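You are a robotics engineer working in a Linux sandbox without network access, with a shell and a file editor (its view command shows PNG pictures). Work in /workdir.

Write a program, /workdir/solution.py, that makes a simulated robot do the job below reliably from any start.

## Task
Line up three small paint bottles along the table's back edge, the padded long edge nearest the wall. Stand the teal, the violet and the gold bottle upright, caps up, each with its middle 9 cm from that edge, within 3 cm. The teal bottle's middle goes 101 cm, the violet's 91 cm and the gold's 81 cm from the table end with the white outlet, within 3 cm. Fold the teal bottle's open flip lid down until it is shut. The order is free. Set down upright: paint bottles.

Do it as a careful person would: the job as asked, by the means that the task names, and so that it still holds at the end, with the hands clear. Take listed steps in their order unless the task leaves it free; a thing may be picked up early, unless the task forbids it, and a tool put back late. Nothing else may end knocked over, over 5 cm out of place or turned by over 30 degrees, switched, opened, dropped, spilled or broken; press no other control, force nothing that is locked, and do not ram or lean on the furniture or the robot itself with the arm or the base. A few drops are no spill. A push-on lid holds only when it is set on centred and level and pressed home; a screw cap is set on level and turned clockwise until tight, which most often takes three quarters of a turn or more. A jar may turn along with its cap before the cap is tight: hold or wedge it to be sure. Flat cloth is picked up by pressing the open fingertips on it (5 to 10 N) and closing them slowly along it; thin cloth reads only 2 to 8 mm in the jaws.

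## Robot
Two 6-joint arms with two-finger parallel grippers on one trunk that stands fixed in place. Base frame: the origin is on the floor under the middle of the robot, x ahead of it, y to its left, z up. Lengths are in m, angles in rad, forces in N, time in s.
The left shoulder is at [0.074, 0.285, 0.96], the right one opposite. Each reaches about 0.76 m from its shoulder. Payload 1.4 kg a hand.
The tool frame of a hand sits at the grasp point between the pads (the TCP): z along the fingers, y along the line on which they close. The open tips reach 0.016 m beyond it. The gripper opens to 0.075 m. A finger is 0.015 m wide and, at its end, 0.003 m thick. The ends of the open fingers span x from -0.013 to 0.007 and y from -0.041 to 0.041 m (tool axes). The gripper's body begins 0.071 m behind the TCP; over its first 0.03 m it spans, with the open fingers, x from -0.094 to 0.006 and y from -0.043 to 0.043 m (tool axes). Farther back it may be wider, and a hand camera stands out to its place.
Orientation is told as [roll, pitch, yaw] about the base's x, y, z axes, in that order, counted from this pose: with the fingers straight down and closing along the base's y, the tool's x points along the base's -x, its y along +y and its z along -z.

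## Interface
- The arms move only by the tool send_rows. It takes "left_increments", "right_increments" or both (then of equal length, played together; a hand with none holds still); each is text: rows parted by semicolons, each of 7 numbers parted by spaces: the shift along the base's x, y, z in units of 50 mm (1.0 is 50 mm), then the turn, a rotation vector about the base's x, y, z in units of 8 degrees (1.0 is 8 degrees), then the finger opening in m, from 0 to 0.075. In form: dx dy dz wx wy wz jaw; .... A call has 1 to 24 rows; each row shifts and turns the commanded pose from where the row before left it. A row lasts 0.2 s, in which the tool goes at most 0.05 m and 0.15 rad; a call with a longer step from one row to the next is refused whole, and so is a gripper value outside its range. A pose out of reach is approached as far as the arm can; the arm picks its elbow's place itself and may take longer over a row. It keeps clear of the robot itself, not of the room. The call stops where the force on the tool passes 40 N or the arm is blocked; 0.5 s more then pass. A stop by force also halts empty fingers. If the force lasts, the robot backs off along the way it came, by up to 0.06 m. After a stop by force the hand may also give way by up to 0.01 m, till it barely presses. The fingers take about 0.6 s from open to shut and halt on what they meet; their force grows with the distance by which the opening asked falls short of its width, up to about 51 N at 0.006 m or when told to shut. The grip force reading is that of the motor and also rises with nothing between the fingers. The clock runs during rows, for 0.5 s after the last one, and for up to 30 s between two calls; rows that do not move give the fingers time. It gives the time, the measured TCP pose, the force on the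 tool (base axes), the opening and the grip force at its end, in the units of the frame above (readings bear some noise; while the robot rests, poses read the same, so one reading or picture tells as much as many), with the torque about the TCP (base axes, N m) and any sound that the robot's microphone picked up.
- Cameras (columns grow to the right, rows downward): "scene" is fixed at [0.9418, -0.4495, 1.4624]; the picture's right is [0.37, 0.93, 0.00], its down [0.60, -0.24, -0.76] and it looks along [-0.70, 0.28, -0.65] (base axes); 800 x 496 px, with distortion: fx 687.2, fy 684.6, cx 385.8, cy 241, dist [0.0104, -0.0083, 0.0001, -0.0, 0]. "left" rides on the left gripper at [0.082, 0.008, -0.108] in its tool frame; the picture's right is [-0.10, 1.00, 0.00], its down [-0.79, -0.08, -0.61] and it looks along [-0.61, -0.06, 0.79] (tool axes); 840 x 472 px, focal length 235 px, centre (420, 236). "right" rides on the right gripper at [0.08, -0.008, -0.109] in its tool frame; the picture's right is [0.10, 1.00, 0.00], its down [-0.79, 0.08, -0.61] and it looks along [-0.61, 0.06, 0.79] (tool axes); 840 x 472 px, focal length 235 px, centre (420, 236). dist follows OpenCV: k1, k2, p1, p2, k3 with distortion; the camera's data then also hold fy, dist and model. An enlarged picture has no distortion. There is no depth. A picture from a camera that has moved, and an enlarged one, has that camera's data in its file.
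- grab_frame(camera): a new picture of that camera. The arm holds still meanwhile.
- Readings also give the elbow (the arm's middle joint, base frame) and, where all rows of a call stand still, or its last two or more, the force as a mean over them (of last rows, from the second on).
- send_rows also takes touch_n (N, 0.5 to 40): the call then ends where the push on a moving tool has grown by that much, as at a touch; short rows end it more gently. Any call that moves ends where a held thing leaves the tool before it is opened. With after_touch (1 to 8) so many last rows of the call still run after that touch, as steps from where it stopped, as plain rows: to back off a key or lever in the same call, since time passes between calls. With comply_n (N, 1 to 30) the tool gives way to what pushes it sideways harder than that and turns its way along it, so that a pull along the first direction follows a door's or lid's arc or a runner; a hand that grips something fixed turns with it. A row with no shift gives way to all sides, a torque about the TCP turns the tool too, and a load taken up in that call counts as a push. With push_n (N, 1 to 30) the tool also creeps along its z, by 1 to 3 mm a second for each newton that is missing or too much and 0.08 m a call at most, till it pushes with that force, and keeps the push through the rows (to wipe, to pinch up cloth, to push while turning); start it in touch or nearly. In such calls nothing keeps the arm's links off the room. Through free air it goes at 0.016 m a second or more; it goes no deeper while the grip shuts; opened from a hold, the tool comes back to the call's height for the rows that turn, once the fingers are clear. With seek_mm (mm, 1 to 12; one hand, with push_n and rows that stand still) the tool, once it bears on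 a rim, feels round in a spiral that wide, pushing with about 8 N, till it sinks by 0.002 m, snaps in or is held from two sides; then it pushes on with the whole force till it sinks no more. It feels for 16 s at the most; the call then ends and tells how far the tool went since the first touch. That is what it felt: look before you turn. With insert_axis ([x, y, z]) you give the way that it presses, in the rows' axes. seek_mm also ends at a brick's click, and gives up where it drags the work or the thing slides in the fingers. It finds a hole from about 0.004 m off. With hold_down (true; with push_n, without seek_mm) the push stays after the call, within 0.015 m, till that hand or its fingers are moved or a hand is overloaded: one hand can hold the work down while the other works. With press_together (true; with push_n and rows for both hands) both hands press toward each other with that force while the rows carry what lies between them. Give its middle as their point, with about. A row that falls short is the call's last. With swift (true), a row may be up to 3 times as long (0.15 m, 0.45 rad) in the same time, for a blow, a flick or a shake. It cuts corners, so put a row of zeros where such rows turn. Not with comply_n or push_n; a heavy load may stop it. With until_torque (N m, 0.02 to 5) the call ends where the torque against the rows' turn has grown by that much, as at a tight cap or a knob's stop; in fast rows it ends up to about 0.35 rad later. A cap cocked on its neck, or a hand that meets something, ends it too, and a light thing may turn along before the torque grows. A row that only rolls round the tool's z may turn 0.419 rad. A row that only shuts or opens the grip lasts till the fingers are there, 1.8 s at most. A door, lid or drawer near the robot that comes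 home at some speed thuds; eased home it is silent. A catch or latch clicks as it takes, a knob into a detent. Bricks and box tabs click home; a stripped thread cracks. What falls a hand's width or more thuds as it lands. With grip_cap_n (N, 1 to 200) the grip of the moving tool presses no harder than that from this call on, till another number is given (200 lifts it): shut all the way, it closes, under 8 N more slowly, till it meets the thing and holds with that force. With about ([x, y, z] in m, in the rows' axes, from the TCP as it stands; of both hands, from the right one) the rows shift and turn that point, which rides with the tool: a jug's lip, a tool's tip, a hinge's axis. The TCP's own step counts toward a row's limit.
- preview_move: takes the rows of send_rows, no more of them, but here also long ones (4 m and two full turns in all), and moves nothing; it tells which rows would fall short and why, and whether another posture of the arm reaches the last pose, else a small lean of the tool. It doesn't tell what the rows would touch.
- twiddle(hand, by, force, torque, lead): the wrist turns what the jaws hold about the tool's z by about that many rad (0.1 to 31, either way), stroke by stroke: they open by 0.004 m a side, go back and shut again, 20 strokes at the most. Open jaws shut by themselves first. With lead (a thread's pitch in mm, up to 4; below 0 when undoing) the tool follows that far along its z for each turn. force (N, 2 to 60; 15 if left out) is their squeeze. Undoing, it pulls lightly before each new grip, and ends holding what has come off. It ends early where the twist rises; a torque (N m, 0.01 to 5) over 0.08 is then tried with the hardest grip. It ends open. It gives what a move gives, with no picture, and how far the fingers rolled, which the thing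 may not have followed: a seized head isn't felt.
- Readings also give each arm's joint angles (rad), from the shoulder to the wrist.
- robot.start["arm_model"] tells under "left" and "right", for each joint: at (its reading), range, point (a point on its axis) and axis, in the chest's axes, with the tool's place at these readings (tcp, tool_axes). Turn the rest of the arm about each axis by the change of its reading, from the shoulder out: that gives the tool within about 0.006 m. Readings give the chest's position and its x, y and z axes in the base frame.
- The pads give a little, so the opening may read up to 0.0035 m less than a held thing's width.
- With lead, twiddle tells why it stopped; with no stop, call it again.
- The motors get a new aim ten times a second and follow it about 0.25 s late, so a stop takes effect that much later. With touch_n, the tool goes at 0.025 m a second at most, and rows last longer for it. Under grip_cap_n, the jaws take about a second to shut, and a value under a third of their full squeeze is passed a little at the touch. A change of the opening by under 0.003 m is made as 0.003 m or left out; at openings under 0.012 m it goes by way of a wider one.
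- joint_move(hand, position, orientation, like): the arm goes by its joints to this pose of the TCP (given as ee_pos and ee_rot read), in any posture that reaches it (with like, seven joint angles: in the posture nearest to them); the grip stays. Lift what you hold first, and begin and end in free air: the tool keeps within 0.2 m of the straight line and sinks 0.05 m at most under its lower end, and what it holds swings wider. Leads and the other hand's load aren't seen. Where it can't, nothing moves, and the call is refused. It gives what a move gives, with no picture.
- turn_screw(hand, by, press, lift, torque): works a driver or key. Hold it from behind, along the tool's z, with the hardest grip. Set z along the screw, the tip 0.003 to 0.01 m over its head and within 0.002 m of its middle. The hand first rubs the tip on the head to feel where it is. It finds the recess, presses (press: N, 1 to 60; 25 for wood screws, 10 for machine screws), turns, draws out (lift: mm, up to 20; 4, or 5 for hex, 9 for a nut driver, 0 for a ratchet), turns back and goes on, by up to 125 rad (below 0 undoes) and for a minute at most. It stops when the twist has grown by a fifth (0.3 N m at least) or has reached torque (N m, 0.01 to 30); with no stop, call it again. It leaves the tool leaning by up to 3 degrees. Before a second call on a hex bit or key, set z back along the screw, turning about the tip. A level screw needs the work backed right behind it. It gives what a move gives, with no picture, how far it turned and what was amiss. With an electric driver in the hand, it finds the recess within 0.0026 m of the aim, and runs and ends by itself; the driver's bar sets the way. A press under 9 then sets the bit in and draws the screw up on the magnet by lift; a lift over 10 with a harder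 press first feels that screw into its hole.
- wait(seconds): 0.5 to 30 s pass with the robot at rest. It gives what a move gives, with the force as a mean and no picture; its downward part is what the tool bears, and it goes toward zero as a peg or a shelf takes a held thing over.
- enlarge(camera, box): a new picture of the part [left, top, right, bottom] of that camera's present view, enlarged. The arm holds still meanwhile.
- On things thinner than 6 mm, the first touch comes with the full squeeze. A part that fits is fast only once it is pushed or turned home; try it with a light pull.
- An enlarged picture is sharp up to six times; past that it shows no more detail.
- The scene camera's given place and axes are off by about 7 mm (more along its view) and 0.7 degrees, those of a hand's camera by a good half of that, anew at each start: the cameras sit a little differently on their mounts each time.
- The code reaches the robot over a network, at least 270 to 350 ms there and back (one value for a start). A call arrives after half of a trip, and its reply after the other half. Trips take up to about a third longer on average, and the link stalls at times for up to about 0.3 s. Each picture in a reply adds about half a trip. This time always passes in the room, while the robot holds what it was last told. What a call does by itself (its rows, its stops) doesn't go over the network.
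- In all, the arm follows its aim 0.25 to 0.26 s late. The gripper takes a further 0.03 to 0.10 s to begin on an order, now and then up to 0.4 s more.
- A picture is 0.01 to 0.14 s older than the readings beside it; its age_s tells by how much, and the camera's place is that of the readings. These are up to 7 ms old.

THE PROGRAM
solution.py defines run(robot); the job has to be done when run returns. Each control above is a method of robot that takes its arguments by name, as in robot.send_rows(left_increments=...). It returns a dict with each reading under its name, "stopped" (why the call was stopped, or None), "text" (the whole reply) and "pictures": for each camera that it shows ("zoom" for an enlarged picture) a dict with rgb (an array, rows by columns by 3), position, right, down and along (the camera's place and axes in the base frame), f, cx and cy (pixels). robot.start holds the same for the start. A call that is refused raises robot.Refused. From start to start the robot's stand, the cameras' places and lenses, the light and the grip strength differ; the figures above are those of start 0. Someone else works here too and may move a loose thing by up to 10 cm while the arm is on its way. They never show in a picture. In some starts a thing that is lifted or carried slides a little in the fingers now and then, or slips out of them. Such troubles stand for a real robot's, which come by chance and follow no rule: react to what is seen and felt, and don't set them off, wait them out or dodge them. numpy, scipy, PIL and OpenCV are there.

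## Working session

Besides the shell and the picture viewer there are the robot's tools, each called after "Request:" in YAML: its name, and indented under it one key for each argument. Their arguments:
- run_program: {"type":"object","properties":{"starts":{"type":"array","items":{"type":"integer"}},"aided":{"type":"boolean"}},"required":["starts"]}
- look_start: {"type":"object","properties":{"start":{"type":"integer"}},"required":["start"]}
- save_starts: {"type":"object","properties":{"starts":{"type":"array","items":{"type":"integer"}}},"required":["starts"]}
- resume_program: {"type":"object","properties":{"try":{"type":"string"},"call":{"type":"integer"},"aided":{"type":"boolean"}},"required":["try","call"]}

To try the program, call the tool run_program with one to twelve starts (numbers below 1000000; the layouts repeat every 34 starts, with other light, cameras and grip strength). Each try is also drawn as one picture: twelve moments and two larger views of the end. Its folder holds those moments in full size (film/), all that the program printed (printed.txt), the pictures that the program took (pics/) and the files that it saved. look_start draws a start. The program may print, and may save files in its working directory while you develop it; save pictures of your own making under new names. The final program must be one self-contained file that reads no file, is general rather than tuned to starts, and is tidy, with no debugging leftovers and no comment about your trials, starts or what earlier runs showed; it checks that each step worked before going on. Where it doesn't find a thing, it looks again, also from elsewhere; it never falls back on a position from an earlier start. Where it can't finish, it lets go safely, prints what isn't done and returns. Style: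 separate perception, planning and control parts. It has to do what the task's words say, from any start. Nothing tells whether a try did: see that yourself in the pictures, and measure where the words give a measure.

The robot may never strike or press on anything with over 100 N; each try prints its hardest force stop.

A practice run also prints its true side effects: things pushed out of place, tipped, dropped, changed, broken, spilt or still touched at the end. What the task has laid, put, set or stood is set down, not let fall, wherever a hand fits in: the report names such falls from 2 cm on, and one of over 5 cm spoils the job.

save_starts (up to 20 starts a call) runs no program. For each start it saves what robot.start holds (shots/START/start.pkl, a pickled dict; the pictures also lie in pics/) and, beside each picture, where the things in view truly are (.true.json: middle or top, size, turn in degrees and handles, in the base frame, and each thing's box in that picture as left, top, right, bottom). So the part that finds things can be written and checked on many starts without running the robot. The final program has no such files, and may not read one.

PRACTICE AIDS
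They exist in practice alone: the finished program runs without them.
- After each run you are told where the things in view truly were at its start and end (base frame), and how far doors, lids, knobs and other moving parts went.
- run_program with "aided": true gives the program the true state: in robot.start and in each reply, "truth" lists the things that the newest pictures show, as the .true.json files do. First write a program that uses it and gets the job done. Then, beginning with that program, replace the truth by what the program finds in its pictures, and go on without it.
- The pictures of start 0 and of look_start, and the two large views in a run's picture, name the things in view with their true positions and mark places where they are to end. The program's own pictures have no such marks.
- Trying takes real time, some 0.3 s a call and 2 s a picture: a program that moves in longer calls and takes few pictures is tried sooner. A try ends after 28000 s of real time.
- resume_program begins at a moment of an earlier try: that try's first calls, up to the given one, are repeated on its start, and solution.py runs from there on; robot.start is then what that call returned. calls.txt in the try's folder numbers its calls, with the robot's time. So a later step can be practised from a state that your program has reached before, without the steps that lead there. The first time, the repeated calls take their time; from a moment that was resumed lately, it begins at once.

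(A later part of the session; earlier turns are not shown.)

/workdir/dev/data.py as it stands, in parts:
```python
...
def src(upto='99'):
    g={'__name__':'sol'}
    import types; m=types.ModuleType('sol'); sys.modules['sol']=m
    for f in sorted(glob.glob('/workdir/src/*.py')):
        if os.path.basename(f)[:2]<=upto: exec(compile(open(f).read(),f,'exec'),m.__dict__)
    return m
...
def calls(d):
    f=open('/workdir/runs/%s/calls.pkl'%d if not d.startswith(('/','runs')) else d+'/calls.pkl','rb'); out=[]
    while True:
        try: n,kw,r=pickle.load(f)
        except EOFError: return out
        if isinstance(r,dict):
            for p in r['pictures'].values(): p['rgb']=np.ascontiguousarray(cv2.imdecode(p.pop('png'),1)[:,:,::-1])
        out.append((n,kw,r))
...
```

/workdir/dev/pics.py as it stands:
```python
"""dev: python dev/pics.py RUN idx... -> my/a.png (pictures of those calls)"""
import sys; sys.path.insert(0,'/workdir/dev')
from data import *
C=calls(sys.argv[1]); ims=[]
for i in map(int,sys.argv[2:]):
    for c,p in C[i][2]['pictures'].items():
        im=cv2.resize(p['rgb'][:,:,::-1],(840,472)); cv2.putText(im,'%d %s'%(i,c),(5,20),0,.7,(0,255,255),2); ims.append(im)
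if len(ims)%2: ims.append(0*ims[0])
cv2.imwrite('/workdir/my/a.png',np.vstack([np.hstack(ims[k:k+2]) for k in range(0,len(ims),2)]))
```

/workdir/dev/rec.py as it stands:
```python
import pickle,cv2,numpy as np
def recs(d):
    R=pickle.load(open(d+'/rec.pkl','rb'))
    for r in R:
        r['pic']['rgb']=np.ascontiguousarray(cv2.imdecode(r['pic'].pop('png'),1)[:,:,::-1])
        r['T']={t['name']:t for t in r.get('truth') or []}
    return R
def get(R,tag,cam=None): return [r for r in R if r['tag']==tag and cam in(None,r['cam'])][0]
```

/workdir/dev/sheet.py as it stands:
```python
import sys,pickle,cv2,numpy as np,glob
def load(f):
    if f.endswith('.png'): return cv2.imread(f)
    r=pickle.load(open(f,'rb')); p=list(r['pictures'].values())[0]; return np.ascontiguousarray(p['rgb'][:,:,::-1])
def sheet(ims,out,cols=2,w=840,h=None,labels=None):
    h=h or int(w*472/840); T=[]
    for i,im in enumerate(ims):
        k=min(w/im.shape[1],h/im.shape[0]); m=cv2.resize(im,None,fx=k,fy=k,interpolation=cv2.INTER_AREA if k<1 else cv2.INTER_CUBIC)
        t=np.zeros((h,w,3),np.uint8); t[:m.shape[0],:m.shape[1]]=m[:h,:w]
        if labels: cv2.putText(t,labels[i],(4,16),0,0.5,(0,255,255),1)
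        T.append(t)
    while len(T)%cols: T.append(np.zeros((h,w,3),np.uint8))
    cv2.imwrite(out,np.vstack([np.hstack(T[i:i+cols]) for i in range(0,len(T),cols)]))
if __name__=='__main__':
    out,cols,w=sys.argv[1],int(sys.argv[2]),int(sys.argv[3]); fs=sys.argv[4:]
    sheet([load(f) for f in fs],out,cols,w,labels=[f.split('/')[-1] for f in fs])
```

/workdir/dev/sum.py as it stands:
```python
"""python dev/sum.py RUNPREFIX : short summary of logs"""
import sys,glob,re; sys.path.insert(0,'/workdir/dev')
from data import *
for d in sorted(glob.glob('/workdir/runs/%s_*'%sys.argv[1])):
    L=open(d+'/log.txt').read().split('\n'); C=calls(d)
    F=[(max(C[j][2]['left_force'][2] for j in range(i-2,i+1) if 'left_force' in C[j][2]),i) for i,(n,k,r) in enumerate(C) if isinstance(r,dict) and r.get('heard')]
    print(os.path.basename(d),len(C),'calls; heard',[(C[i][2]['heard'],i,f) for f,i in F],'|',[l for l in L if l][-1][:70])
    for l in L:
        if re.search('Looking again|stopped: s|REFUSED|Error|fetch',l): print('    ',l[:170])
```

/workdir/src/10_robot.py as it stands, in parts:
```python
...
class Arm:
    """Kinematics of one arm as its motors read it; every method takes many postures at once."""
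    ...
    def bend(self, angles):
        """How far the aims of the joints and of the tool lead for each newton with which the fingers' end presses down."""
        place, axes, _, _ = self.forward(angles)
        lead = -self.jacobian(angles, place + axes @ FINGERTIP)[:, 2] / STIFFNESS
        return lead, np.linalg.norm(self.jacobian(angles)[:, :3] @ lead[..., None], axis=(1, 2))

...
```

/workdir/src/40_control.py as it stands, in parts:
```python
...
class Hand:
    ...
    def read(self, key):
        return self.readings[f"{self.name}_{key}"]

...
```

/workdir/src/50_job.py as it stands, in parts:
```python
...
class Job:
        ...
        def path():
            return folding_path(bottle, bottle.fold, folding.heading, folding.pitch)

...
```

Request:
run_program:
  starts: [40,101,1234,5555,20202,77777,314159,999001]

```text
start 40: the program ran to its end; ended at 294 s after 140 calls; force stops 0; side effects: none; picture: runs/021_start40/film.png
truly, at the start (base frame, m): teal paint bottle middle [0.497, -0.211, 0.779], turned 92.0 degrees; padded table back top [0.335, -0.05, 0.762], turned 90.0 degrees; teal bottle lid middle [0.432, -0.213, 0.765], turned to 87.5 degrees (shut 0.0, open 150.0); violet paint bottle middle [0.508, -0.107, 0.778], turned 94.0 degrees; gold paint bottle middle [0.505, 0.095, 0.778], turned 92.0 degrees; teal bottle cap middle [0.453, -0.212, 0.78], turned 92.0 degrees; violet bottle lid middle [0.455, -0.111, 0.778], turned to 0.0 degrees (shut 0.0, open 150.0); copper jar cap middle [0.5, -0.38, 0.856], turned 90.0 degrees; violet bottle cap middle [0.465, -0.11, 0.778], turned 94.0 degrees; gold bottle lid middle [0.451, 0.093, 0.778], turned to 0.0 degrees (shut 0.0, open 150.0); berry bottle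 lid middle [0.4, 0.25, 0.863], turned to -0.0 degrees (shut 0.0, open 150.0); gold bottle cap middle [0.461, 0.093, 0.778], turned 92.0 degrees; berry bottle cap middle [0.4, 0.25, 0.853], turned 90.0 degrees; copper paint jar middle [0.5, -0.38, 0.811], turned 90.0 degrees; berry paint bottle middle [0.4, 0.25, 0.81], turned 90.0 degrees; teal stir stick middle [0.627, -0.224, 0.831], turned -4.0 degrees
truly, at the end (base frame, m): teal paint bottle middle [0.35, -0.142, 0.81], turned -5.0 degrees; padded table back top [0.335, -0.05, 0.762], turned 90.0 degrees; teal bottle lid middle [0.35, -0.142, 0.863], turned to -0.0 degrees (shut 0.0, open 150.0); violet paint bottle middle [0.355, -0.045, 0.81], turned 24.0 degrees; gold paint bottle middle [0.355, 0.051, 0.81], turned -106.0 degrees; teal bottle cap middle [0.35, -0.142, 0.853], turned -5.0 degrees; berry bottle lid middle [0.4, 0.25, 0.863], turned to -0.0 degrees (shut 0.0, open 150.0); berry bottle cap middle [0.4, 0.25, 0.853], turned 90.0 degrees; clean stir stick middle [0.343, 0.377, 0.839], turned 21.0 degrees; clean stir stick middle [0.311, 0.404, 0.839], turned -99.0 degrees; berry paint bottle middle [0.4, 0.25, 0.81], turned 90.0 degrees; violet bottle lid middle [0.355, -0.045, 0.863], turned to -0.0 degrees (shut 0.0, open 150.0); gold bottle lid middle [0.355, 0.051, 0.863], turned to -0.0 degrees (shut 0.0, open 150.0); clean stir stick middle [0.351, 0.419, 0.839], turned 138.0 degrees; violet bottle cap middle [0.355, -0.045, 0.853], turned 24.0 degrees; gold bottle cap middle [0.355, 0.051, 0.853], turned -106.0 degrees
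truly, parts that move: teal bottle lid turns from 0 (shut) to 150 (open) degrees: 87.5 at the start, -0 to 87.5 on the way, -0 at the end; violet bottle lid turns from 0 (shut) to 150 (open) degrees: 0 at the start, 0 to 0 on the way, -0 at the end; gold bottle lid turns from 0 (shut) to 150 (open) degrees: 0 at the start, 0 to 0 on the way, -0 at the end; berry bottle lid turns from 0 (shut) to 150 (open) degrees: -0 at the start, -0 to -0 on the way, -0 at the end; medium pump slides from 0 (shut) to 18 (open) mm: -0 at the start, -0 to -0 on the way, -0 at the end

start 101: the program ran to its end; ended at 273 s after 135 calls; force stops 0; side effects: none; picture: runs/021_start101/film.png
truly, at the start (base frame, m): teal paint bottle middle [0.497, -0.161, 0.779], turned 92.0 degrees; padded table back top [0.335, 0.0, 0.762], turned 90.0 degrees; teal bottle lid middle [0.432, -0.163, 0.765], turned to 87.5 degrees (shut 0.0, open 150.0); violet paint bottle middle [0.508, -0.057, 0.778], turned 94.0 degrees; gold paint bottle middle [0.505, 0.145, 0.778], turned 92.0 degrees; teal bottle cap middle [0.453, -0.162, 0.78], turned 92.0 degrees; gold bottle lid middle [0.451, 0.143, 0.778], turned to 0.0 degrees (shut 0.0, open 150.0); gold bottle cap middle [0.461, 0.143, 0.778], turned 92.0 degrees; berry bottle lid middle [0.4, 0.3, 0.863], turned to -0.0 degrees (shut 0.0, open 150.0); violet bottle lid middle [0.455, -0.061, 0.778], turned to 0.0 degrees (shut 0.0, open 150.0); berry bottle cap middle [0.4, 0.3, 0.853], turned 90.0 degrees; copper jar cap middle [0.5, -0.33, 0.856], turned 90.0 degrees; violet bottle cap middle [0.465, -0.06, 0.778], turned 94.0 degrees; berry paint bottle middle [0.4, 0.3, 0.81], turned 90.0 degrees; copper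 paint jar middle [0.5, -0.33, 0.811], turned 90.0 degrees; gold stir stick middle [0.619, 0.111, 0.831], turned 7.0 degrees
truly, at the end (base frame, m): teal paint bottle middle [0.356, -0.094, 0.81], turned 10.0 degrees; padded table back top [0.335, 0.0, 0.762], turned 90.0 degrees; teal bottle lid middle [0.356, -0.095, 0.863], turned to -0.0 degrees (shut 0.0, open 150.0); violet paint bottle middle [0.356, 0.001, 0.81], turned 28.0 degrees; gold paint bottle middle [0.357, 0.101, 0.81], turned -64.0 degrees; berry bottle lid middle [0.4, 0.3, 0.863], turned to -0.0 degrees (shut 0.0, open 150.0); berry bottle cap middle [0.4, 0.3, 0.853], turned 90.0 degrees; gold bottle lid middle [0.357, 0.101, 0.863], turned to -0.0 degrees (shut 0.0, open 150.0); teal bottle cap middle [0.356, -0.094, 0.853], turned 10.0 degrees; gold bottle cap middle [0.357, 0.101, 0.853], turned -64.0 degrees; berry paint bottle middle [0.4, 0.3, 0.81], turned 90.0 degrees; clean stir stick middle [0.343, 0.427, 0.839], turned 21.0 degrees; clean stir stick middle [0.311, 0.454, 0.839], turned -99.0 degrees; copper jar cap middle [0.5, -0.33, 0.856], turned 90.0 degrees; clean stir stick middle [0.351, 0.469, 0.839], turned 138.0 degrees; violet bottle lid middle [0.356, 0.0, 0.863], turned to -0.0 degrees (shut 0.0, open 150.0)
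truly, parts that move: teal bottle lid turns from 0 (shut) to 150 (open) degrees: 87.5 at the start, 0 to 87.5 on the way, -0 at the end; gold bottle lid turns from 0 (shut) to 150 (open) degrees: 0 at the start, 0 to 0 on the way, -0 at the end; berry bottle lid turns from 0 (shut) to 150 (open) degrees: -0 at the start, -0 to -0 on the way, -0 at the end; violet bottle lid turns from 0 (shut) to 150 (open) degrees: 0 at the start, 0 to 0 on the way, -0 at the end; spray trigger turns from 0 (shut) to 20 (open) degrees: -0 at the start, -0 to -0 on the way, -0 at the end; medium pump slides from 0 (shut) to 18 (open) mm: -0 at the start, -0 to -0 on the way, -0 at the end

start 1234: the program ran to its end; ended at 333 s after 165 calls; force stops 0; side effects: none; picture: runs/021_start1234/film.png
truly, at the start (base frame, m): teal paint bottle middle [0.547, -0.161, 0.779], turned 92.0 degrees; padded table back top [0.385, 0.0, 0.762], turned 90.0 degrees; teal bottle lid middle [0.482, -0.163, 0.765], turned to 87.5 degrees (shut 0.0, open 150.0); violet paint bottle middle [0.558, -0.057, 0.778], turned 94.0 degrees; gold paint bottle middle [0.555, 0.145, 0.778], turned 92.0 degrees; water spray bottle middle [0.395, -0.533, 0.874], turned 90.0 degrees; sponge middle [0.415, -0.66, 0.778]; berry bottle lid middle [0.45, 0.3, 0.863], turned to -0.0 degrees (shut 0.0, open 150.0); berry bottle cap middle [0.45, 0.3, 0.853], turned 90.0 degrees; gold bottle lid middle [0.501, 0.143, 0.778], turned to 0.0 degrees (shut 0.0, open 150.0); gold bottle cap middle [0.511, 0.143, 0.778], turned 92.0 degrees; berry paint bottle middle [0.45, 0.3, 0.81], turned 90.0 degrees; violet bottle lid middle [0.505, -0.061, 0.778], turned to 0.0 degrees (shut 0.0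, open 150.0); copper jar cap middle [0.55, -0.33, 0.856], turned 90.0 degrees; violet bottle cap middle [0.515, -0.06, 0.778], turned 94.0 degrees; kitchen roll middle [0.395, -0.82, 0.877], turned 90.0 degrees
truly, at the end (base frame, m): teal paint bottle middle [0.404, -0.094, 0.81], turned 90.0 degrees; padded table back top [0.385, 0.0, 0.762], turned 90.0 degrees; teal bottle lid middle [0.404, -0.094, 0.863], turned to -0.0 degrees (shut 0.0, open 150.0); violet paint bottle middle [0.402, 0.001, 0.81], turned 24.0 degrees; gold paint bottle middle [0.404, 0.103, 0.81], turned -55.0 degrees; berry bottle lid middle [0.45, 0.3, 0.863], turned to -0.0 degrees (shut 0.0, open 150.0); gold bottle lid middle [0.403, 0.103, 0.863], turned to -0.0 degrees (shut 0.0, open 150.0); berry bottle cap middle [0.45, 0.3, 0.853], turned 90.0 degrees; gold bottle cap middle [0.404, 0.103, 0.853], turned -55.0 degrees; teal bottle cap middle [0.404, -0.094, 0.853], turned 90.0 degrees; clean stir stick middle [0.393, 0.427, 0.839], turned 21.0 degrees; clean stir stick middle [0.361, 0.454, 0.839], turned -99.0 degrees; berry paint bottle middle [0.45, 0.3, 0.81], turned 90.0 degrees; clean stir stick middle [0.401, 0.469, 0.839], turned 138.0 degrees; violet bottle lid middle [0.402, 0.001, 0.863], turned to -0.0 degrees (shut 0.0, open 150.0); violet bottle cap middle [0.402, 0.001, 0.853], turned 24.0 degrees
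truly, parts that move: teal bottle lid turns from 0 (shut) to 150 (open) degrees: 87.5 at the start, -0 to 87.5 on the way, -0 at the end; berry bottle lid turns from 0 (shut) to 150 (open) degrees: -0 at the start, -0 to -0 on the way, -0 at the end; gold bottle lid turns from 0 (shut) to 150 (open) degrees: 0 at the start, 0 to 0 on the way, -0 at the end; violet bottle lid turns from 0 (shut) to 150 (open) degrees: 0 at the start, 0 to 0 on the way, -0 at the end; spray trigger turns from 0 (shut) to 20 (open) degrees: -0 at the start, -0 to -0 on the way, -0 at the end; medium pump slides from 0 (shut) to 18 (open) mm: -0 at the start, -0 to -0 on the way, -0 at the end

start 5555: the program ran to its end; ended at 324 s after 163 calls; force stops 0; side effects: none; picture: runs/021_start5555/film.png
truly, at the start (base frame, m): teal paint bottle middle [0.547, -0.16, 0.779], turned 92.0 degrees; padded table back top [0.385, 0.0, 0.762], turned 90.0 degrees; teal bottle lid middle [0.482, -0.163, 0.765], turned to 87.5 degrees (shut 0.0, open 150.0); violet paint bottle middle [0.558, -0.057, 0.778], turned 94.0 degrees; gold paint bottle middle [0.554, 0.145, 0.778], turned 92.0 degrees; berry bottle lid middle [0.45, 0.3, 0.863], turned to -0.0 degrees (shut 0.0, open 150.0); teal bottle cap middle [0.503, -0.162, 0.78], turned 92.0 degrees; berry bottle cap middle [0.45, 0.3, 0.853], turned 90.0 degrees; gold bottle lid middle [0.501, 0.143, 0.778], turned to 0.0 degrees (shut 0.0, open 150.0); copper jar cap middle [0.55, -0.33, 0.856], turned 90.0 degrees; gold bottle cap middle [0.511, 0.144, 0.778], turned 92.0 degrees; berry paint bottle middle [0.45, 0.3, 0.81], turned 90.0 degrees; copper paint jar middle [0.55, -0.33, 0.811], turned 90.0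 degrees; violet bottle lid middle [0.505, -0.061, 0.778], turned to 0.0 degrees (shut 0.0, open 150.0); violet bottle cap middle [0.515, -0.06, 0.778], turned 94.0 degrees; water spray bottle middle [0.395, -0.532, 0.874], turned 90.0 degrees
truly, at the end (base frame, m): teal paint bottle middle [0.399, -0.091, 0.81], turned 92.0 degrees; padded table back top [0.385, 0.0, 0.762], turned 90.0 degrees; teal bottle lid middle [0.399, -0.091, 0.863], turned to -0.0 degrees (shut 0.0, open 150.0); violet paint bottle middle [0.406, 0.001, 0.81], turned 15.0 degrees; gold paint bottle middle [0.405, 0.102, 0.81], turned -55.0 degrees; berry bottle lid middle [0.45, 0.3, 0.863], turned to -0.0 degrees (shut 0.0, open 150.0); gold bottle lid middle [0.405, 0.102, 0.863], turned to -0.0 degrees (shut 0.0, open 150.0); berry bottle cap middle [0.45, 0.3, 0.853], turned 90.0 degrees; teal bottle cap middle [0.399, -0.091, 0.853], turned 92.0 degrees; gold bottle cap middle [0.405, 0.102, 0.853], turned -55.0 degrees; clean stir stick middle [0.393, 0.427, 0.839], turned 21.0 degrees; clean stir stick middle [0.361, 0.454, 0.839], turned -99.0 degrees; berry paint bottle middle [0.45, 0.3, 0.81], turned 90.0 degrees; clean stir stick middle [0.401, 0.469, 0.839], turned 138.0 degrees; violet bottle lid middle [0.406, 0.001, 0.863], turned to -0.0 degrees (shut 0.0, open 150.0); violet bottle cap middle [0.406, 0.001, 0.853], turned 15.0 degrees
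truly, parts that move: teal bottle lid turns from 0 (shut) to 150 (open) degrees: 87.5 at the start, -0 to 87.5 on the way, -0 at the end; berry bottle lid turns from 0 (shut) to 150 (open) degrees: -0 at the start, -0 to -0 on the way, -0 at the end; gold bottle lid turns from 0 (shut) to 150 (open) degrees: 0 at the start, 0 to 0 on the way, -0 at the end; violet bottle lid turns from 0 (shut) to 150 (open) degrees: 0 at the start, 0 to 0 on the way, -0 at the end; spray trigger turns from 0 (shut) to 20 (open) degrees: -0 at the start, -0 to -0 on the way, -0 at the end; medium pump slides from 0 (shut) to 18 (open) mm: -0 at the start, -0 to -0 on the way, -0 at the end

start 20202: the program ran to its end; ended at 286 s after 139 calls; force stops 0; side effects: none; picture: runs/021_start20202/film.png
truly, at the start (base frame, m): teal paint bottle middle [0.497, -0.211, 0.779], turned 92.0 degrees; padded table back top [0.335, -0.05, 0.762], turned 90.0 degrees; teal bottle lid middle [0.432, -0.213, 0.765], turned to 87.5 degrees (shut 0.0, open 150.0); violet paint bottle middle [0.508, -0.107, 0.778], turned 94.0 degrees; gold paint bottle middle [0.505, 0.095, 0.778], turned 92.0 degrees; teal bottle cap middle [0.453, -0.212, 0.78], turned 92.0 degrees; copper jar cap middle [0.5, -0.38, 0.856], turned 90.0 degrees; gold bottle lid middle [0.451, 0.093, 0.778], turned to 0.0 degrees (shut 0.0, open 150.0); gold bottle cap middle [0.461, 0.093, 0.778], turned 92.0 degrees; violet bottle lid middle [0.455, -0.111, 0.778], turned to 0.0 degrees (shut 0.0, open 150.0); copper paint jar middle [0.5, -0.38, 0.811], turned 90.0 degrees; violet bottle cap middle [0.465, -0.11, 0.778], turned 94.0 degrees; berry bottle lid middle [0.4, 0.25, 0.863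], turned to -0.0 degrees (shut 0.0, open 150.0); berry bottle cap middle [0.4, 0.25, 0.853], turned 90.0 degrees; berry paint bottle middle [0.4, 0.25, 0.81], turned 90.0 degrees; water spray bottle middle [0.345, -0.583, 0.874], turned 90.0 degrees
truly, at the end (base frame, m): teal paint bottle middle [0.351, -0.144, 0.81], turned -6.0 degrees; padded table back top [0.335, -0.05, 0.762], turned 90.0 degrees; teal bottle lid middle [0.351, -0.145, 0.863], turned to -0.0 degrees (shut 0.0, open 150.0); violet paint bottle middle [0.356, -0.048, 0.81], turned 31.0 degrees; gold paint bottle middle [0.355, 0.047, 0.81], turned -107.0 degrees; teal bottle cap middle [0.351, -0.144, 0.853], turned -6.0 degrees; berry bottle lid middle [0.4, 0.25, 0.863], turned to -0.0 degrees (shut 0.0, open 150.0); berry bottle cap middle [0.4, 0.25, 0.853], turned 90.0 degrees; clean stir stick middle [0.343, 0.377, 0.839], turned 21.0 degrees; clean stir stick middle [0.311, 0.404, 0.839], turned -99.0 degrees; violet bottle lid middle [0.356, -0.049, 0.863], turned to -0.0 degrees (shut 0.0, open 150.0); berry paint bottle middle [0.4, 0.25, 0.81], turned 90.0 degrees; violet bottle cap middle [0.356, -0.048, 0.853], turned 31.0 degrees; gold bottle lid middle [0.355, 0.047, 0.863], turned to -0.0 degrees (shut 0.0, open 150.0); clean stir stick middle [0.351, 0.419, 0.839], turned 138.0 degrees; gold bottle cap middle [0.355, 0.047, 0.853], turned -107.0 degrees
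truly, parts that move: teal bottle lid turns from 0 (shut) to 150 (open) degrees: 87.5 at the start, -0 to 87.5 on the way, -0 at the end; gold bottle lid turns from 0 (shut) to 150 (open) degrees: 0 at the start, 0 to 0 on the way, -0 at the end; violet bottle lid turns from 0 (shut) to 150 (open) degrees: 0 at the start, 0 to 0 on the way, -0 at the end; berry bottle lid turns from 0 (shut) to 150 (open) degrees: -0 at the start, -0 to -0 on the way, -0 at the end; medium pump slides from 0 (shut) to 18 (open) mm: -0 at the start, -0 to -0 on the way, -0 at the end

start 77777: the program ran to its end; ended at 280 s after 136 calls; force stops 0; side effects: none; picture: runs/021_start77777/film.png
truly, at the start (base frame, m): teal paint bottle middle [0.497, -0.16, 0.779], turned 92.0 degrees; padded table back top [0.335, 0.0, 0.762], turned 90.0 degrees; teal bottle lid middle [0.432, -0.163, 0.765], turned to 87.5 degrees (shut 0.0, open 150.0); violet paint bottle middle [0.508, -0.057, 0.778], turned 94.0 degrees; gold paint bottle middle [0.504, 0.145, 0.778], turned 92.0 degrees; gold bottle lid middle [0.451, 0.143, 0.778], turned to 0.0 degrees (shut 0.0, open 150.0); teal bottle cap middle [0.453, -0.162, 0.78], turned 92.0 degrees; gold bottle cap middle [0.461, 0.144, 0.778], turned 92.0 degrees; berry bottle lid middle [0.4, 0.3, 0.863], turned to -0.0 degrees (shut 0.0, open 150.0); berry bottle cap middle [0.4, 0.3, 0.853], turned 90.0 degrees; copper jar cap middle [0.5, -0.33, 0.856], turned 90.0 degrees; berry paint bottle middle [0.4, 0.3, 0.81], turned 90.0 degrees; violet bottle lid middle [0.455, -0.061, 0.778], turned to 0.0 degrees (shut 0.0, open 150.0); violet bottle cap middle [0.465, -0.06, 0.778], turned 94.0 degrees; copper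 paint jar middle [0.5, -0.33, 0.811], turned 90.0 degrees; teal stir stick middle [0.627, -0.174, 0.831], turned -4.0 degrees
truly, at the end (base frame, m): teal paint bottle middle [0.355, -0.092, 0.81], turned 9.0 degrees; padded table back top [0.335, 0.0, 0.762], turned 90.0 degrees; teal bottle lid middle [0.355, -0.092, 0.863], turned to -0.0 degrees (shut 0.0, open 150.0); violet paint bottle middle [0.356, 0.001, 0.81], turned 157.0 degrees; gold paint bottle middle [0.359, 0.104, 0.81], turned -65.0 degrees; berry bottle lid middle [0.4, 0.3, 0.863], turned to -0.0 degrees (shut 0.0, open 150.0); berry bottle cap middle [0.4, 0.3, 0.853], turned 90.0 degrees; gold bottle lid middle [0.359, 0.104, 0.863], turned to -0.0 degrees (shut 0.0, open 150.0); gold bottle cap middle [0.359, 0.104, 0.853], turned -65.0 degrees; teal bottle cap middle [0.355, -0.092, 0.853], turned 9.0 degrees; berry paint bottle middle [0.4, 0.3, 0.81], turned 90.0 degrees; clean stir stick middle [0.343, 0.427, 0.839], turned 21.0 degrees; clean stir stick middle [0.311, 0.454, 0.839], turned -99.0 degrees; copper jar cap middle [0.5, -0.33, 0.856], turned 90.0 degrees; clean stir stick middle [0.351, 0.469, 0.839], turned 138.0 degrees; violet bottle lid middle [0.356, 0.001, 0.863], turned to -0.0 degrees (shut 0.0, open 150.0)
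truly, parts that move: teal bottle lid turns from 0 (shut) to 150 (open) degrees: 87.5 at the start, -0 to 87.5 on the way, -0 at the end; gold bottle lid turns from 0 (shut) to 150 (open) degrees: 0 at the start, 0 to 0 on the way, -0 at the end; berry bottle lid turns from 0 (shut) to 150 (open) degrees: -0 at the start, -0 to -0 on the way, -0 at the end; violet bottle lid turns from 0 (shut) to 150 (open) degrees: 0 at the start, 0 to 0 on the way, -0 at the end; spray trigger turns from 0 (shut) to 20 (open) degrees: -0 at the start, -0 to -0 on the way, -0 at the end; medium pump slides from 0 (shut) to 18 (open) mm: -0 at the start, -0 to -0 on the way, -0 at the end

start 314159: the program ran to its end; ended at 268 s after 134 calls; force stops 0; side effects: none; picture: runs/021_start314159/film.png
truly, at the start (base frame, m): teal paint bottle middle [0.497, -0.161, 0.779], turned 92.0 degrees; padded table back top [0.335, 0.0, 0.762], turned 90.0 degrees; teal bottle lid middle [0.432, -0.163, 0.765], turned to 87.5 degrees (shut 0.0, open 150.0); violet paint bottle middle [0.508, -0.057, 0.778], turned 94.0 degrees; gold paint bottle middle [0.505, 0.145, 0.778], turned 92.0 degrees; spray trigger middle [0.345, -0.564, 0.938], turned to -0.0 degrees (shut 0.0, open 20.0); water spray bottle middle [0.345, -0.533, 0.874], turned 90.0 degrees; gold bottle lid middle [0.451, 0.143, 0.778], turned to 0.0 degrees (shut 0.0, open 150.0); gold bottle cap middle [0.461, 0.143, 0.778], turned 92.0 degrees; berry bottle lid middle [0.4, 0.3, 0.863], turned to -0.0 degrees (shut 0.0, open 150.0); berry bottle cap middle [0.4, 0.3, 0.853], turned 90.0 degrees; berry paint bottle middle [0.4, 0.3, 0.81], turned 90.0 degrees; violet bottle lid middle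 [0.455, -0.061, 0.778], turned to 0.0 degrees (shut 0.0, open 150.0); violet bottle cap middle [0.465, -0.06, 0.778], turned 94.0 degrees; sponge middle [0.365, -0.66, 0.778]; gold stir stick middle [0.619, 0.111, 0.831], turned 7.0 degrees
truly, at the end (base frame, m): teal paint bottle middle [0.351, -0.094, 0.81], turned 6.0 degrees; padded table back top [0.335, 0.0, 0.762], turned 90.0 degrees; teal bottle lid middle [0.351, -0.095, 0.863], turned to -0.0 degrees (shut 0.0, open 150.0); violet paint bottle middle [0.353, -0.005, 0.81], turned 155.0 degrees; gold paint bottle middle [0.357, 0.103, 0.81], turned -65.0 degrees; berry bottle lid middle [0.4, 0.3, 0.863], turned to -0.0 degrees (shut 0.0, open 150.0); berry bottle cap middle [0.4, 0.3, 0.853], turned 90.0 degrees; gold bottle lid middle [0.356, 0.103, 0.863], turned to -0.0 degrees (shut 0.0, open 150.0); teal bottle cap middle [0.351, -0.094, 0.853], turned 6.0 degrees; gold bottle cap middle [0.357, 0.103, 0.853], turned -65.0 degrees; berry paint bottle middle [0.4, 0.3, 0.81], turned 90.0 degrees; clean stir stick middle [0.343, 0.427, 0.839], turned 21.0 degrees; clean stir stick middle [0.311, 0.454, 0.839], turned -99.0 degrees; violet bottle lid middle [0.353, -0.004, 0.863], turned to -0.0 degrees (shut 0.0, open 150.0); copper jar cap middle [0.5, -0.33, 0.856], turned 90.0 degrees; violet bottle cap middle [0.353, -0.005, 0.853], turned 155.0 degrees
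truly, parts that move: teal bottle lid turns from 0 (shut) to 150 (open) degrees: 87.5 at the start, -0 to 87.5 on the way, -0 at the end; spray trigger turns from 0 (shut) to 20 (open) degrees: -0 at the start, -0 to -0 on the way, -0 at the end; gold bottle lid turns from 0 (shut) to 150 (open) degrees: 0 at the start, 0 to 0 on the way, -0 at the end; berry bottle lid turns from 0 (shut) to 150 (open) degrees: -0 at the start, -0 to -0 on the way, -0 at the end; violet bottle lid turns from 0 (shut) to 150 (open) degrees: 0 at the start, 0 to 0 on the way, -0 at the end; medium pump slides from 0 (shut) to 18 (open) mm: -0 at the start, -0 to -0 on the way, -0 at the end

start 999001: the program ran to its end; ended at 731 s after 362 calls; force stops 0; side effects: none; picture: runs/021_start999001/film.png
truly, at the start (base frame, m): teal paint bottle middle [0.547, -0.161, 0.779], turned 92.0 degrees; padded table back top [0.385, 0.0, 0.762], turned 90.0 degrees; teal bottle lid middle [0.482, -0.163, 0.765], turned to 87.5 degrees (shut 0.0, open 150.0); violet paint bottle middle [0.558, -0.057, 0.778], turned 94.0 degrees; gold paint bottle middle [0.555, 0.145, 0.778], turned 92.0 degrees; water spray bottle middle [0.395, -0.533, 0.874], turned 90.0 degrees; gold bottle lid middle [0.501, 0.143, 0.778], turned to 0.0 degrees (shut 0.0, open 150.0); gold bottle cap middle [0.511, 0.143, 0.778], turned 92.0 degrees; berry bottle lid middle [0.45, 0.3, 0.863], turned to -0.0 degrees (shut 0.0, open 150.0); berry bottle cap middle [0.45, 0.3, 0.853], turned 90.0 degrees; violet bottle lid middle [0.505, -0.061, 0.778], turned to 0.0 degrees (shut 0.0, open 150.0); violet bottle cap middle [0.515, -0.06, 0.778], turned 94.0 degrees; berry paint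 bottle middle [0.45, 0.3, 0.81], turned 90.0 degrees; sponge middle [0.415, -0.66, 0.778]; teal bottle cap middle [0.503, -0.162, 0.78], turned 92.0 degrees; gold stir stick middle [0.669, 0.111, 0.831], turned 7.0 degrees
truly, at the end (base frame, m): teal paint bottle middle [0.403, -0.093, 0.81], turned 92.0 degrees; padded table back top [0.385, 0.0, 0.762], turned 90.0 degrees; teal bottle lid middle [0.403, -0.093, 0.863], turned to -0.0 degrees (shut 0.0, open 150.0); violet paint bottle middle [0.404, 0.007, 0.81], turned 33.0 degrees; gold paint bottle middle [0.406, 0.106, 0.81], turned -55.0 degrees; berry bottle lid middle [0.45, 0.3, 0.863], turned to -0.0 degrees (shut 0.0, open 150.0); gold bottle lid middle [0.406, 0.106, 0.863], turned to -0.0 degrees (shut 0.0, open 150.0); berry bottle cap middle [0.45, 0.3, 0.853], turned 90.0 degrees; gold bottle cap middle [0.406, 0.106, 0.853], turned -55.0 degrees; teal bottle cap middle [0.403, -0.093, 0.853], turned 92.0 degrees; clean stir stick middle [0.393, 0.427, 0.839], turned 21.0 degrees; clean stir stick middle [0.361, 0.454, 0.839], turned -99.0 degrees; berry paint bottle middle [0.45, 0.3, 0.81], turned 90.0 degrees; clean stir stick middle [0.401, 0.469, 0.839], turned 138.0 degrees; violet bottle lid middle [0.404, 0.007, 0.863], turned to -0.0 degrees (shut 0.0, open 150.0); violet bottle cap middle [0.404, 0.007, 0.853], turned 33.0 degrees
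truly, parts that move: teal bottle lid turns from 0 (shut) to 150 (open) degrees: 87.5 at the start, -0 to 87.5 on the way, -0 at the end; gold bottle lid turns from 0 (shut) to 150 (open) degrees: 0 at the start, 0 to 0 on the way, -0 at the end; berry bottle lid turns from 0 (shut) to 150 (open) degrees: -0 at the start, -0 to -0 on the way, -0 at the end; violet bottle lid turns from 0 (shut) to 150 (open) degrees: 0 at the start, 0 to 0 on the way, -0 at the end; spray trigger turns from 0 (shut) to 20 (open) degrees: -0 at the start, -0 to -0 on the way, -0 at the end; medium pump slides from 0 (shut) to 18 (open) mm: -0 at the start, -0 to -0 on the way, -0 at the end
```

```bash
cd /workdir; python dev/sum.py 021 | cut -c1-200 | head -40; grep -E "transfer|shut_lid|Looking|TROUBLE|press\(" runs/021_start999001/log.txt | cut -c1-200
```

```text
021_start101 136 calls; heard [('click', 122, 7.8)] | Done: the three bottles stand in line, and the lid is shut.
021_start1234 166 calls; heard [('click', 153, 13.3)] | Done: the three bottles stand in line, and the lid is shut.
021_start20202 140 calls; heard [('click', 125, 8.6)] | Done: the three bottles stand in line, and the lid is shut.
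021_start314159 135 calls; heard [('click', 121, 4.3)] | Done: the three bottles stand in line, and the lid is shut.
021_start40 141 calls; heard [('click', 126, 8.9)] | Done: the three bottles stand in line, and the lid is shut.
021_start5555 164 calls; heard [('click', 151, 13.1)] | Done: the three bottles stand in line, and the lid is shut.
021_start77777 137 calls; heard [('click', 123, 9.7)] | Done: the three bottles stand in line, and the lid is shut.
021_start999001 363 calls; heard [('click', 350, 12.5)] | Done: the three bottles stand in line, and the lid is shut.
#19-43 transfer(<T 2.9+0.0 right violet [  0.552  -0.06    0.778   4.346 -40.   ] -> [  0.401   0.001   0.815 -65.     50.   ]>) -> None  [5.0s]
#47-70 transfer(<T 3.6+0.0 left gold [  0.549   0.145   0.778   2.337 -40.   ] -> [   0.398    0.102    0.816 -145.      50.   ]>) -> None  [4.8s]
#75-97 transfer(<T 1.2+8.3 right teal [  0.541  -0.163   0.779   2.106 -40.   ] -> [  0.4    -0.1     0.816 -75.     50.   ]>) -> None  [5.0s]
#101-123 transfer(<T 0.4+4.6 right teal [  0.408  -0.097   0.816  25.    -50.   ] -> [  0.4    -0.098   0.816 105.    -50.   ]>) -> None  [5.7s]
#128-154 transfer(<T 0.1+4.5 right teal [  0.405  -0.091   0.816  65.    -50.   ] -> [  0.399  -0.098   0.816  35.    -50.   ]>) -> None  [8.8s]
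#158-180 transfer(<T 0.4+7.5 right teal [  0.407  -0.09    0.816  35.    -50.   ] -> [  0.399  -0.097   0.816 105.    -50.   ]>) -> None  [5.3s]
#185-211 transfer(<T 0.2+4.5 right teal [  0.405  -0.09    0.816  65.    -50.   ] -> [  0.399  -0.097   0.816  25.    -50.   ]>) -> None  [9.7s]
#215-237 transfer(<T 0.4+8.2 right teal [  0.405  -0.096   0.816  25.    -50.   ] -> [  0.399  -0.097   0.816 105.    -50.   ]>) -> None  [5.4s]
#242-267 transfer(<T 0.4+4.4 right teal [  0.406  -0.092   0.816  85.    -50.   ] -> [  0.399  -0.097   0.816   5.    -50.   ]>) -> None  [8.5s]
#271-293 transfer(<T 0.4+9.7 right teal [  0.408  -0.098   0.816  25.    -50.   ] -> [  0.399  -0.097   0.816 105.    -50.   ]>) -> None  [5.3s]
#298-324 transfer(<T 0.4+4.4 right teal [  0.405  -0.091   0.816  95.    -50.   ] -> [  0.399  -0.097   0.816  15.    -50.   ]>) -> None  [7.2s]
#341-353 press(30.0000) -> None left at [  0.419  -0.096   0.876   5.882 -70.473] w0.0068 [0.0s]
#328-358 shut_lid(4.9 hold [  0.405  -0.096   0.816 -75.     50.   ] press left 5 -70) -> None  [6.7s]
```

```bash
cd /workdir && grep -v -E "move\(|set_jaw|lower|find_all" runs/021_start999001/log.txt | cut -c1-200 | awk '/#9[0-9]-|#1[0-9][0-9]-|#8[0-9]-/' | head -40
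```

```text
#81-82 sight_held(right) -> <teal m[ 0.549 -0.161  0.779] a[-1.   -0.03  0.  ] L0.37 fold[-0.    0.03  1.  ] gape102>  [1.5s]
#86-87 sight_held(right) -> <teal m[ 0.402 -0.096  0.837] a[0.   0.04 1.  ] L0.29 fold[ 0.31 -0.95  0.03] gape90>  [1.8s]
#101-101 stand(teal) -> <T 0.4+4.6 right teal [  0.408  -0.097   0.816  25.    -50.   ] -> [  0.4    -0.098   0.816 105.    -50.   ]>  [2.3s]
#102-103 sight(right) -> <teal m[ 0.405 -0.095  0.809] a[0. 0. 1.] L0.58 fold[ 0.34 -0.94  0.  ] gape90>  [0.9s]
#104-105 sight(right) -> <teal m[ 0.405 -0.094  0.809] a[0. 0. 1.] L0.62 fold[ 0.69 -0.72  0.  ] gape90>  [0.7s]
#108-109 sight_held(right) -> <teal m[ 0.405 -0.094  0.809] a[-0.  0.  1.] L0.28 fold[ 0.69 -0.72  0.  ] gape0>  [1.6s]
#112-113 sight_held(right) -> <teal m[ 0.401 -0.098  0.837] a[-0.01  0.06  1.  ] L0.45 fold[ 0.83  0.55 -0.02] gape0>  [2.1s]
#101-123 transfer(<T 0.4+4.6 right teal [  0.408  -0.097   0.816  25.    -50.   ] -> [  0.4    -0.098   0.816 105.    -50.   ]>) -> None  [5.7s]
#128-128 stand(teal) -> <T 0.1+4.5 right teal [  0.405  -0.091   0.816  65.    -50.   ] -> [  0.399  -0.098   0.816  35.    -50.   ]>  [2.4s]
#129-130 sight(right) -> <teal m[ 0.404 -0.093  0.809] a[0. 0. 1.] L0.53 fold[ 0.28 -0.96  0.  ] gape108>  [0.7s]
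#132-133 sight(right) -> <teal m[ 0.403 -0.092  0.809] a[0. 0. 1.] L0.57 fold[ 0.28 -0.96  0.  ] gape0>  [0.7s]
#136-137 sight_held(right) -> <teal m[ 0.402 -0.091  0.809] a[ 0. -0.  1.] L0.26 fold[ 0.28 -0.96 -0.  ] gape0>  [1.4s]
#140-141 sight_held(right) -> <teal m[ 0.403 -0.097  0.834] a[0.06 0.07 1.  ] L0.28 fold[-0.23 -0.97  0.08] gape0>  [1.9s]
#142-143 sight_held(right) -> <teal m[ 0.4   -0.096  0.835] a[0.09 0.07 0.99] L0.26 fold[-0.23 -0.97  0.09] gape0>  [1.9s]
#144-145 sight_held(right) -> <teal m[ 0.402 -0.094  0.83 ] a[-0.01 -0.    1.  ] L0.30 fold[-0.24 -0.97 -0.  ] gape0>  [1.8s]
#128-154 transfer(<T 0.1+4.5 right teal [  0.405  -0.091   0.816  65.    -50.   ] -> [  0.399  -0.098   0.816  35.    -50.   ]>) -> None  [8.8s]
#158-158 stand(teal) -> <T 0.4+7.5 right teal [  0.407  -0.09    0.816  35.    -50.   ] -> [  0.399  -0.097   0.816 105.    -50.   ]>  [3.0s]
#159-160 sight(right) -> <teal m[ 0.407 -0.089  0.809] a[0. 0. 1.] L0.55 fold[ 0.87 -0.5   0.  ] gape72>  [0.8s]
#161-162 sight(right) -> <teal m[ 0.406 -0.089  0.809] a[0. 0. 1.] L0.59 fold[ 0.9  -0.44  0.  ] gape72>  [0.7s]
#166-167 sight_held(right) -> <teal m[ 0.406 -0.089  0.809] a[ 0. -0.  1.] L0.27 fold[ 0.9  -0.44 -0.  ] gape0>  [1.5s]
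#169-170 sight_held(right) -> <teal m[ 0.399 -0.094  0.84 ] a[-0.02  0.06  1.  ] L0.36 fold[ 0.72  0.69 -0.03] gape0>  [2.1s]
#158-180 transfer(<T 0.4+7.5 right teal [  0.407  -0.09    0.816  35.    -50.   ] -> [  0.399  -0.097   0.816 105.    -50.   ]>) -> None  [5.3s]
#185-185 stand(teal) -> <T 0.2+4.5 right teal [  0.405  -0.09    0.816  65.    -50.   ] -> [  0.399  -0.097   0.816  25.    -50.   ]>  [2.4s]
#186-187 sight(right) -> <teal m[ 0.403 -0.092  0.809] a[0. 0. 1.] L0.51 fold[0.69 0.72 0.  ] gape66>  [0.8s]
#189-190 sight(right) -> <teal m[ 0.402 -0.09   0.809] a[0. 0. 1.] L0.56 fold[-0.21 -0.98  0.  ] gape96>  [0.7s]
#193-194 sight_held(right) -> <teal m[ 0.402 -0.089  0.809] a[-0.  0.  1.] L0.25 fold[-0.21 -0.98  0.  ] gape0>  [1.5s]
#197-198 sight_held(right) -> <teal m[ 0.402 -0.097  0.836] a[0.07 0.05 1.  ] L0.27 fold[-0.78 -0.62  0.08] gape0>  [2.2s]
#199-200 sight_held(right) -> <teal m[ 0.4   -0.096  0.837] a[0.1  0.05 0.99] L0.24 fold[-0.78 -0.62  0.11] gape0>  [2.2s]
#185-211 transfer(<T 0.2+4.5 right teal [  0.405  -0.09    0.816  65.    -50.   ] -> [  0.399  -0.097   0.816  25.    -50.   ]>) -> None  [9.7s]
```

```bash
cd /workdir && cat > /tmp/pf.py <<'E'
import sys,glob,re; sys.path.insert(0,'/workdir/dev')
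from data import *
S=src('50')
for d in sorted(glob.glob('/workdir/runs/019_*')+glob.glob('/workdir/runs/02*_*')):
    if not os.path.exists(d+'/log.txt'): continue
    L=open(d+'/log.txt').read(); m=re.search(r'#(\d+)-(\d+) press\(.*?None (\w+) at',L)
    if not m: continue
    a,b,h=int(m[1]),int(m[2]),m[3]; C=calls(d)
    st=C[0][2]; arm=S.Arm(st['arm_model'][h],np.array(st['chest position']))
    j=a
    while h+'_joint angles' not in C[j][2]: j-=1
    q=np.array(C[j][2][h+'_joint angles'])[S.JOINTS]; give=arm.bend(q[None])[1][0]
    k=[i for i in range(a,b+1) if C[i][2].get('heard')][0]
    sl=re.search(r'shut_lid\((.*?)\) ->',L)[1]
    fold=re.findall(r'sight_from_side.*?fold\[(.*?)\]',L)[-1].split()
    print(os.path.basename(d),'give %.4f max %.0f N click at %.1f N (step %d)'%(give,.125/give,(k-a)*.009/give,k-a),'fold %.0f'%np.degrees(np.arctan2(float(fold[1]),float(fold[0]))),sl[:4],sl[-14:], 'dz %.1f'%(1e3*(C[k-1][2][h+'_ee_pos'][2]-C[j][2][h+'_ee_pos'][2])))
E
python /tmp/pf.py
```

```text
019_start1 give 0.0064 max 20 N click at 11.2 N (step 8) fold -115 Fold , pitch=-70.0) dz -6.2
019_start3 give 0.0070 max 18 N click at 3.9 N (step 3) fold -98 Fold , pitch=-70.0) dz -4.1
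019_start8 give 0.0061 max 20 N click at 8.8 N (step 6) fold -115 Fold , pitch=-70.0) dz -5.2
019_start9 give 0.0078 max 16 N click at 8.1 N (step 7) fold -115 Fold , pitch=-70.0) dz -4.7
020_start10 give 0.0088 max 14 N click at 7.2 N (step 7) fold -27 5.2  s left -15 -70 dz -3.2
020_start11 give 0.0067 max 19 N click at 6.7 N (step 5) fold -86 2.2   left -115 -70 dz -8.2
020_start13 give 0.0070 max 18 N click at 14.1 N (step 11) fold 14 4.1  ess left 5 -70 dz -15.0
020_start14 give 0.0066 max 19 N click at 6.9 N (step 5) fold -78 1.8   left -115 -70 dz -5.5
020_start15 give 0.0067 max 19 N click at 6.8 N (step 5) fold -106 2.8   left -115 -70 dz -3.6
020_start16 give 0.0067 max 19 N click at 8.1 N (step 6) fold -86 2.9   left -115 -70 dz -6.1
021_start101 give 0.0062 max 20 N click at 7.2 N (step 5) fold -82 2.2   left -115 -70 dz -5.9
021_start1234 give 0.0071 max 18 N click at 14.0 N (step 11) fold 2 4.1  ess left 5 -70 dz -10.5
021_start20202 give 0.0067 max 19 N click at 8.0 N (step 6) fold -94 2.9   left -115 -70 dz -4.3
021_start314159 give 0.0062 max 20 N click at 4.4 N (step 3) fold -82 2.2   left -115 -70 dz -2.8
021_start40 give 0.0067 max 19 N click at 9.4 N (step 7) fold -94 2.9   left -115 -70 dz -5.6
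021_start5555 give 0.0070 max 18 N click at 12.9 N (step 10) fold 2 4.0  ess left 5 -70 dz -11.1
021_start77777 give 0.0062 max 20 N click at 8.6 N (step 6) fold -82 2.3   left -115 -70 dz -4.8
021_start999001 give 0.0071 max 18 N click at 11.5 N (step 9) fold 6 4.9  ess left 5 -70 dz -11.1
```

```bash
cd /workdir && grep -A14 "#132-133" runs/020_start13/log.txt | cut -c1-170; cat > /tmp/pg.py <<'E'
import sys; sys.path.insert(0,'/workdir/dev')
from data import *
np.set_printoptions(precision=1,suppress=True,linewidth=200)
for d,a,b in (('020_start13',139,153),('021_start5555',140,153),('020_start16',116,124)):
    C=calls('/workdir/runs/'+d); r0=None; print(d)
    for i in range(a,b+1):
        r=C[i][2]
        if 'left_force' not in r: print(i,C[i][0]); continue
        r0=r0 or r
        print(i,'L',1e3*(np.array(r['left_ee_pos'])-r0['left_ee_pos']),np.array(r['left_force']),'R',1e3*(np.array(r['right_ee_pos'])-r0['right_ee_pos']),r.get('heard') or '')
E
python /tmp/pg.py; python dev/pics.py 020_start13 136 138
```

```text
#132-133 sight_held(right) -> <teal m[ 0.397 -0.092  0.812] a[0.01 0.   1.  ] L0.43 fold[ 0.97  0.24 -0.01] gape90 err[-3.  2.  2.] tilt0>  [1.4s]
#133-134 move(..[  0.313  -0.101   0.964   5.    -70.   ]) -> True left at [  0.312  -0.099   0.965   4.97  -69.588] w0.0076 [0.0s]
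#134-135 move(..[  0.333  -0.1     0.892   5.    -70.   ]) -> True left at [  0.333  -0.104   0.898   5.015 -70.769] w0.0076 [0.0s]
#135-136 sight_from_side(left) -> <teal m[ 0.4   -0.095  0.811] a[0.01 0.   1.  ] L0.34 fold[ 0.97  0.24 -0.01] gape84 err[-0. -1.  1.] tilt0>  [0.5s]
#136-137 move(..[  0.405  -0.091   0.888   5.    -70.   ]) -> True left at [  0.404  -0.088   0.884   5.235 -69.945] w0.0076 [0.0s]
#137-138 sight_from_side(left) -> <teal m[ 0.404 -0.096  0.811] a[0.01 0.   1.  ] L0.22 fold[ 0.97  0.24 -0.01] gape0 err[ 4. -2.  1.] tilt0>  [0.7s]
#138-139 move(..[  0.41   -0.092   0.876   5.    -70.   ]) -> True left at [  0.413  -0.095   0.886   5.195 -70.577] w0.0076 [0.0s]
#150 send_rows stopped: None heard: click
#139-153 press(30.0000) -> None left at [  0.414  -0.095   0.873   5.49  -70.684] w0.0078 [0.0s]
#153-154 move([[  0.414  -0.095   0.885   5.49  -70.684] [  0.344  -0.102   0.893   5.49  -70.684] [  0.325  -0.104   0.963   5.49  -70.684]]) -> True left at [  0.324  -
#154-155 sight_held(right) -> <teal m[ 0.395 -0.089  0.816] a[0.01 0.   1.  ] L0.39 fold[ 0.97  0.24 -0.01] gape0 err[-1.  1.  6.] tilt0>  [1.3s]
#155-156 move(..[  0.25    0.25    1.041   0.    -24.   ]) -> True left at [  0.249   0.249   1.048   1.253 -24.487] w0.0076 [0.0s]
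#156-157 set_jaw(0.0600) -> None right at [  0.395  -0.088   0.817 -74.807  50.995] w0.0602 [0.0s]
#157-158 move([  0.407  -0.131   0.911 -74.807  50.995]) -> True right at [  0.407  -0.132   0.906 -75.155  51.045] w0.0602 [0.0s]
#126-158 shut_lid(4.1 hold [  0.403  -0.095   0.817 -75.     50.   ] press left 5 -70) -> None  [5.8s]
020_start13
139 L [0. 0. 0.] [-2.7  2.   2.8] R [0. 0. 0.] 
140 L [-1.1  1.4 -8. ] [-2.   5.9  3.5] R [0. 0. 0.] 
141 L [-0.7  1.6 -9.5] [-2.7  6.4  3.5] R [0. 0. 0.] 
142 L [-1.   1.  -9.8] [-3.9  7.   5.1] R [ 0.2 -0.1  0. ] 
143 L [ -1.3   0.3 -10.2] [-1.4  1.9  4.6] R [ 0.3 -0.2  0. ] 
144 L [ -0.5   0.9 -11.4] [-3.5  5.1  7.9] R [ 0.4 -0.3  0. ] 
145 L [ -0.2   0.8 -12.1] [-4.6  6.8  8.6] R [ 0.4 -0.3  0. ] 
146 L [  0.3   0.9 -12.9] [-5.5  8.  10.3] R [ 0.5 -0.3  0.1] 
147 L [  0.2   0.6 -13.1] [-4.1  6.7 11.1] R [ 0.9 -0.5  0.2] 
148 L [  0.6   0.8 -13.5] [-3.8  3.7 11.8] R [ 1.2 -0.7  0.2] 
149 L [ -0.3   0.2 -15. ] [-4.   5.2 14.4] R [ 1.2 -0.7  0.2] 
150 L [ -1.    0.2 -17.6] [-3.7  6.4 13.9] R [ 1.2 -0.8  0.2] click
151 L [  1.1   0.1 -16.2] [-1.3  2.1  9.8] R [ 1.2 -0.8  0.2] 
152 L [  1.4   0.  -14.6] [ 2.7 -4.   3.5] R [ 1.2 -0.8  0.2] 
153 L [  1.1  -0.3 -13.7] [-0.6  2.1 -0.3] R [ 1.1 -0.7  0.2] 
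021_start5555
140 grab_frame
141 L [0. 0. 0.] [-3.6  5.2  3.8] R [0. 0. 0.] 
142 L [-0.8  0.8 -6.2] [-1.3  1.   2.9] R [0. 0. 0.] 
143 L [-1.3  0.5 -7.3] [-1.9  4.7  3.6] R [0. 0. 0.] 
144 L [-0.8  0.7 -8. ] [-3.8  7.3  6. ] R [0. 0. 0.] 
145 L [-0.9  0.5 -8.5] [-3.3  4.6  6.1] R [0.1 0.  0. ] 
146 L [-0.4  0.6 -9.3] [-3.6  3.3  8. ] R [ 0.2 -0.1 -0.1] 
147 L [-0.4  0.6 -9.7] [-3.7  6.5  7.7] R [ 0.3 -0.1  0. ] 
148 L [ -0.3   0.7 -10.3] [-4.3  8.  11.1] R [ 0.4 -0.2  0. ] 
149 L [ -0.3   0.6 -10.8] [-4.   6.4 12.7] R [ 0.4 -0.2  0. ] 
150 L [  0.2   0.5 -11.1] [-3.5  3.8 12.5] R [ 0.4 -0.2  0. ] 
151 L [  0.8   0.5 -13.8] [-3.3  6.2 13.1] R [ 0.5 -0.5  0.1] click
152 L [  1.   -0.4 -12.7] [-1.1  2.5  8.2] R [ 0.6 -0.5  0.1] 
153 L [  1.8  -0.5 -11.4] [-0.3 -0.3  5. ] R [ 0.6 -0.5  0.1] 
020_start16
116 L [0. 0. 0.] [2.9 0.4 1.4] R [0. 0. 0.] 
117 L [-0.3 -0.1 -1.5] [-0.5  0.9  3.7] R [-0.1  0.   0. ] 
118 L [-0.1  0.2 -2.4] [-2.3  0.8  4.7] R [-0.1  0.  -0.1] 
119 L [-0.1  0.4 -2.9] [-3.8  1.9  4.9] R [-0.1  0.  -0.1] 
120 L [ 0.2  0.4 -3.9] [0.5 0.6 6.8] R [ 0.   0.  -0.1] 
121 L [ 0.4  0.5 -6.1] [-6.1  1.3  7.9] R [ 0.   0.  -0.1] 
122 L [ 0.   0.  -7.5] [-0.2  0.5  8.5] R [ 0.   0.  -0.1] click
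123 L [ 0.3 -0.2 -6.3] [ 2.6 -0.9  6.4] R [ 0.   0.  -0.1] 
124 L [-0.3 -0.9 -5.1] [ 0.1 -0.2  4.2] R [-0.1  0.  -0.1] 
```

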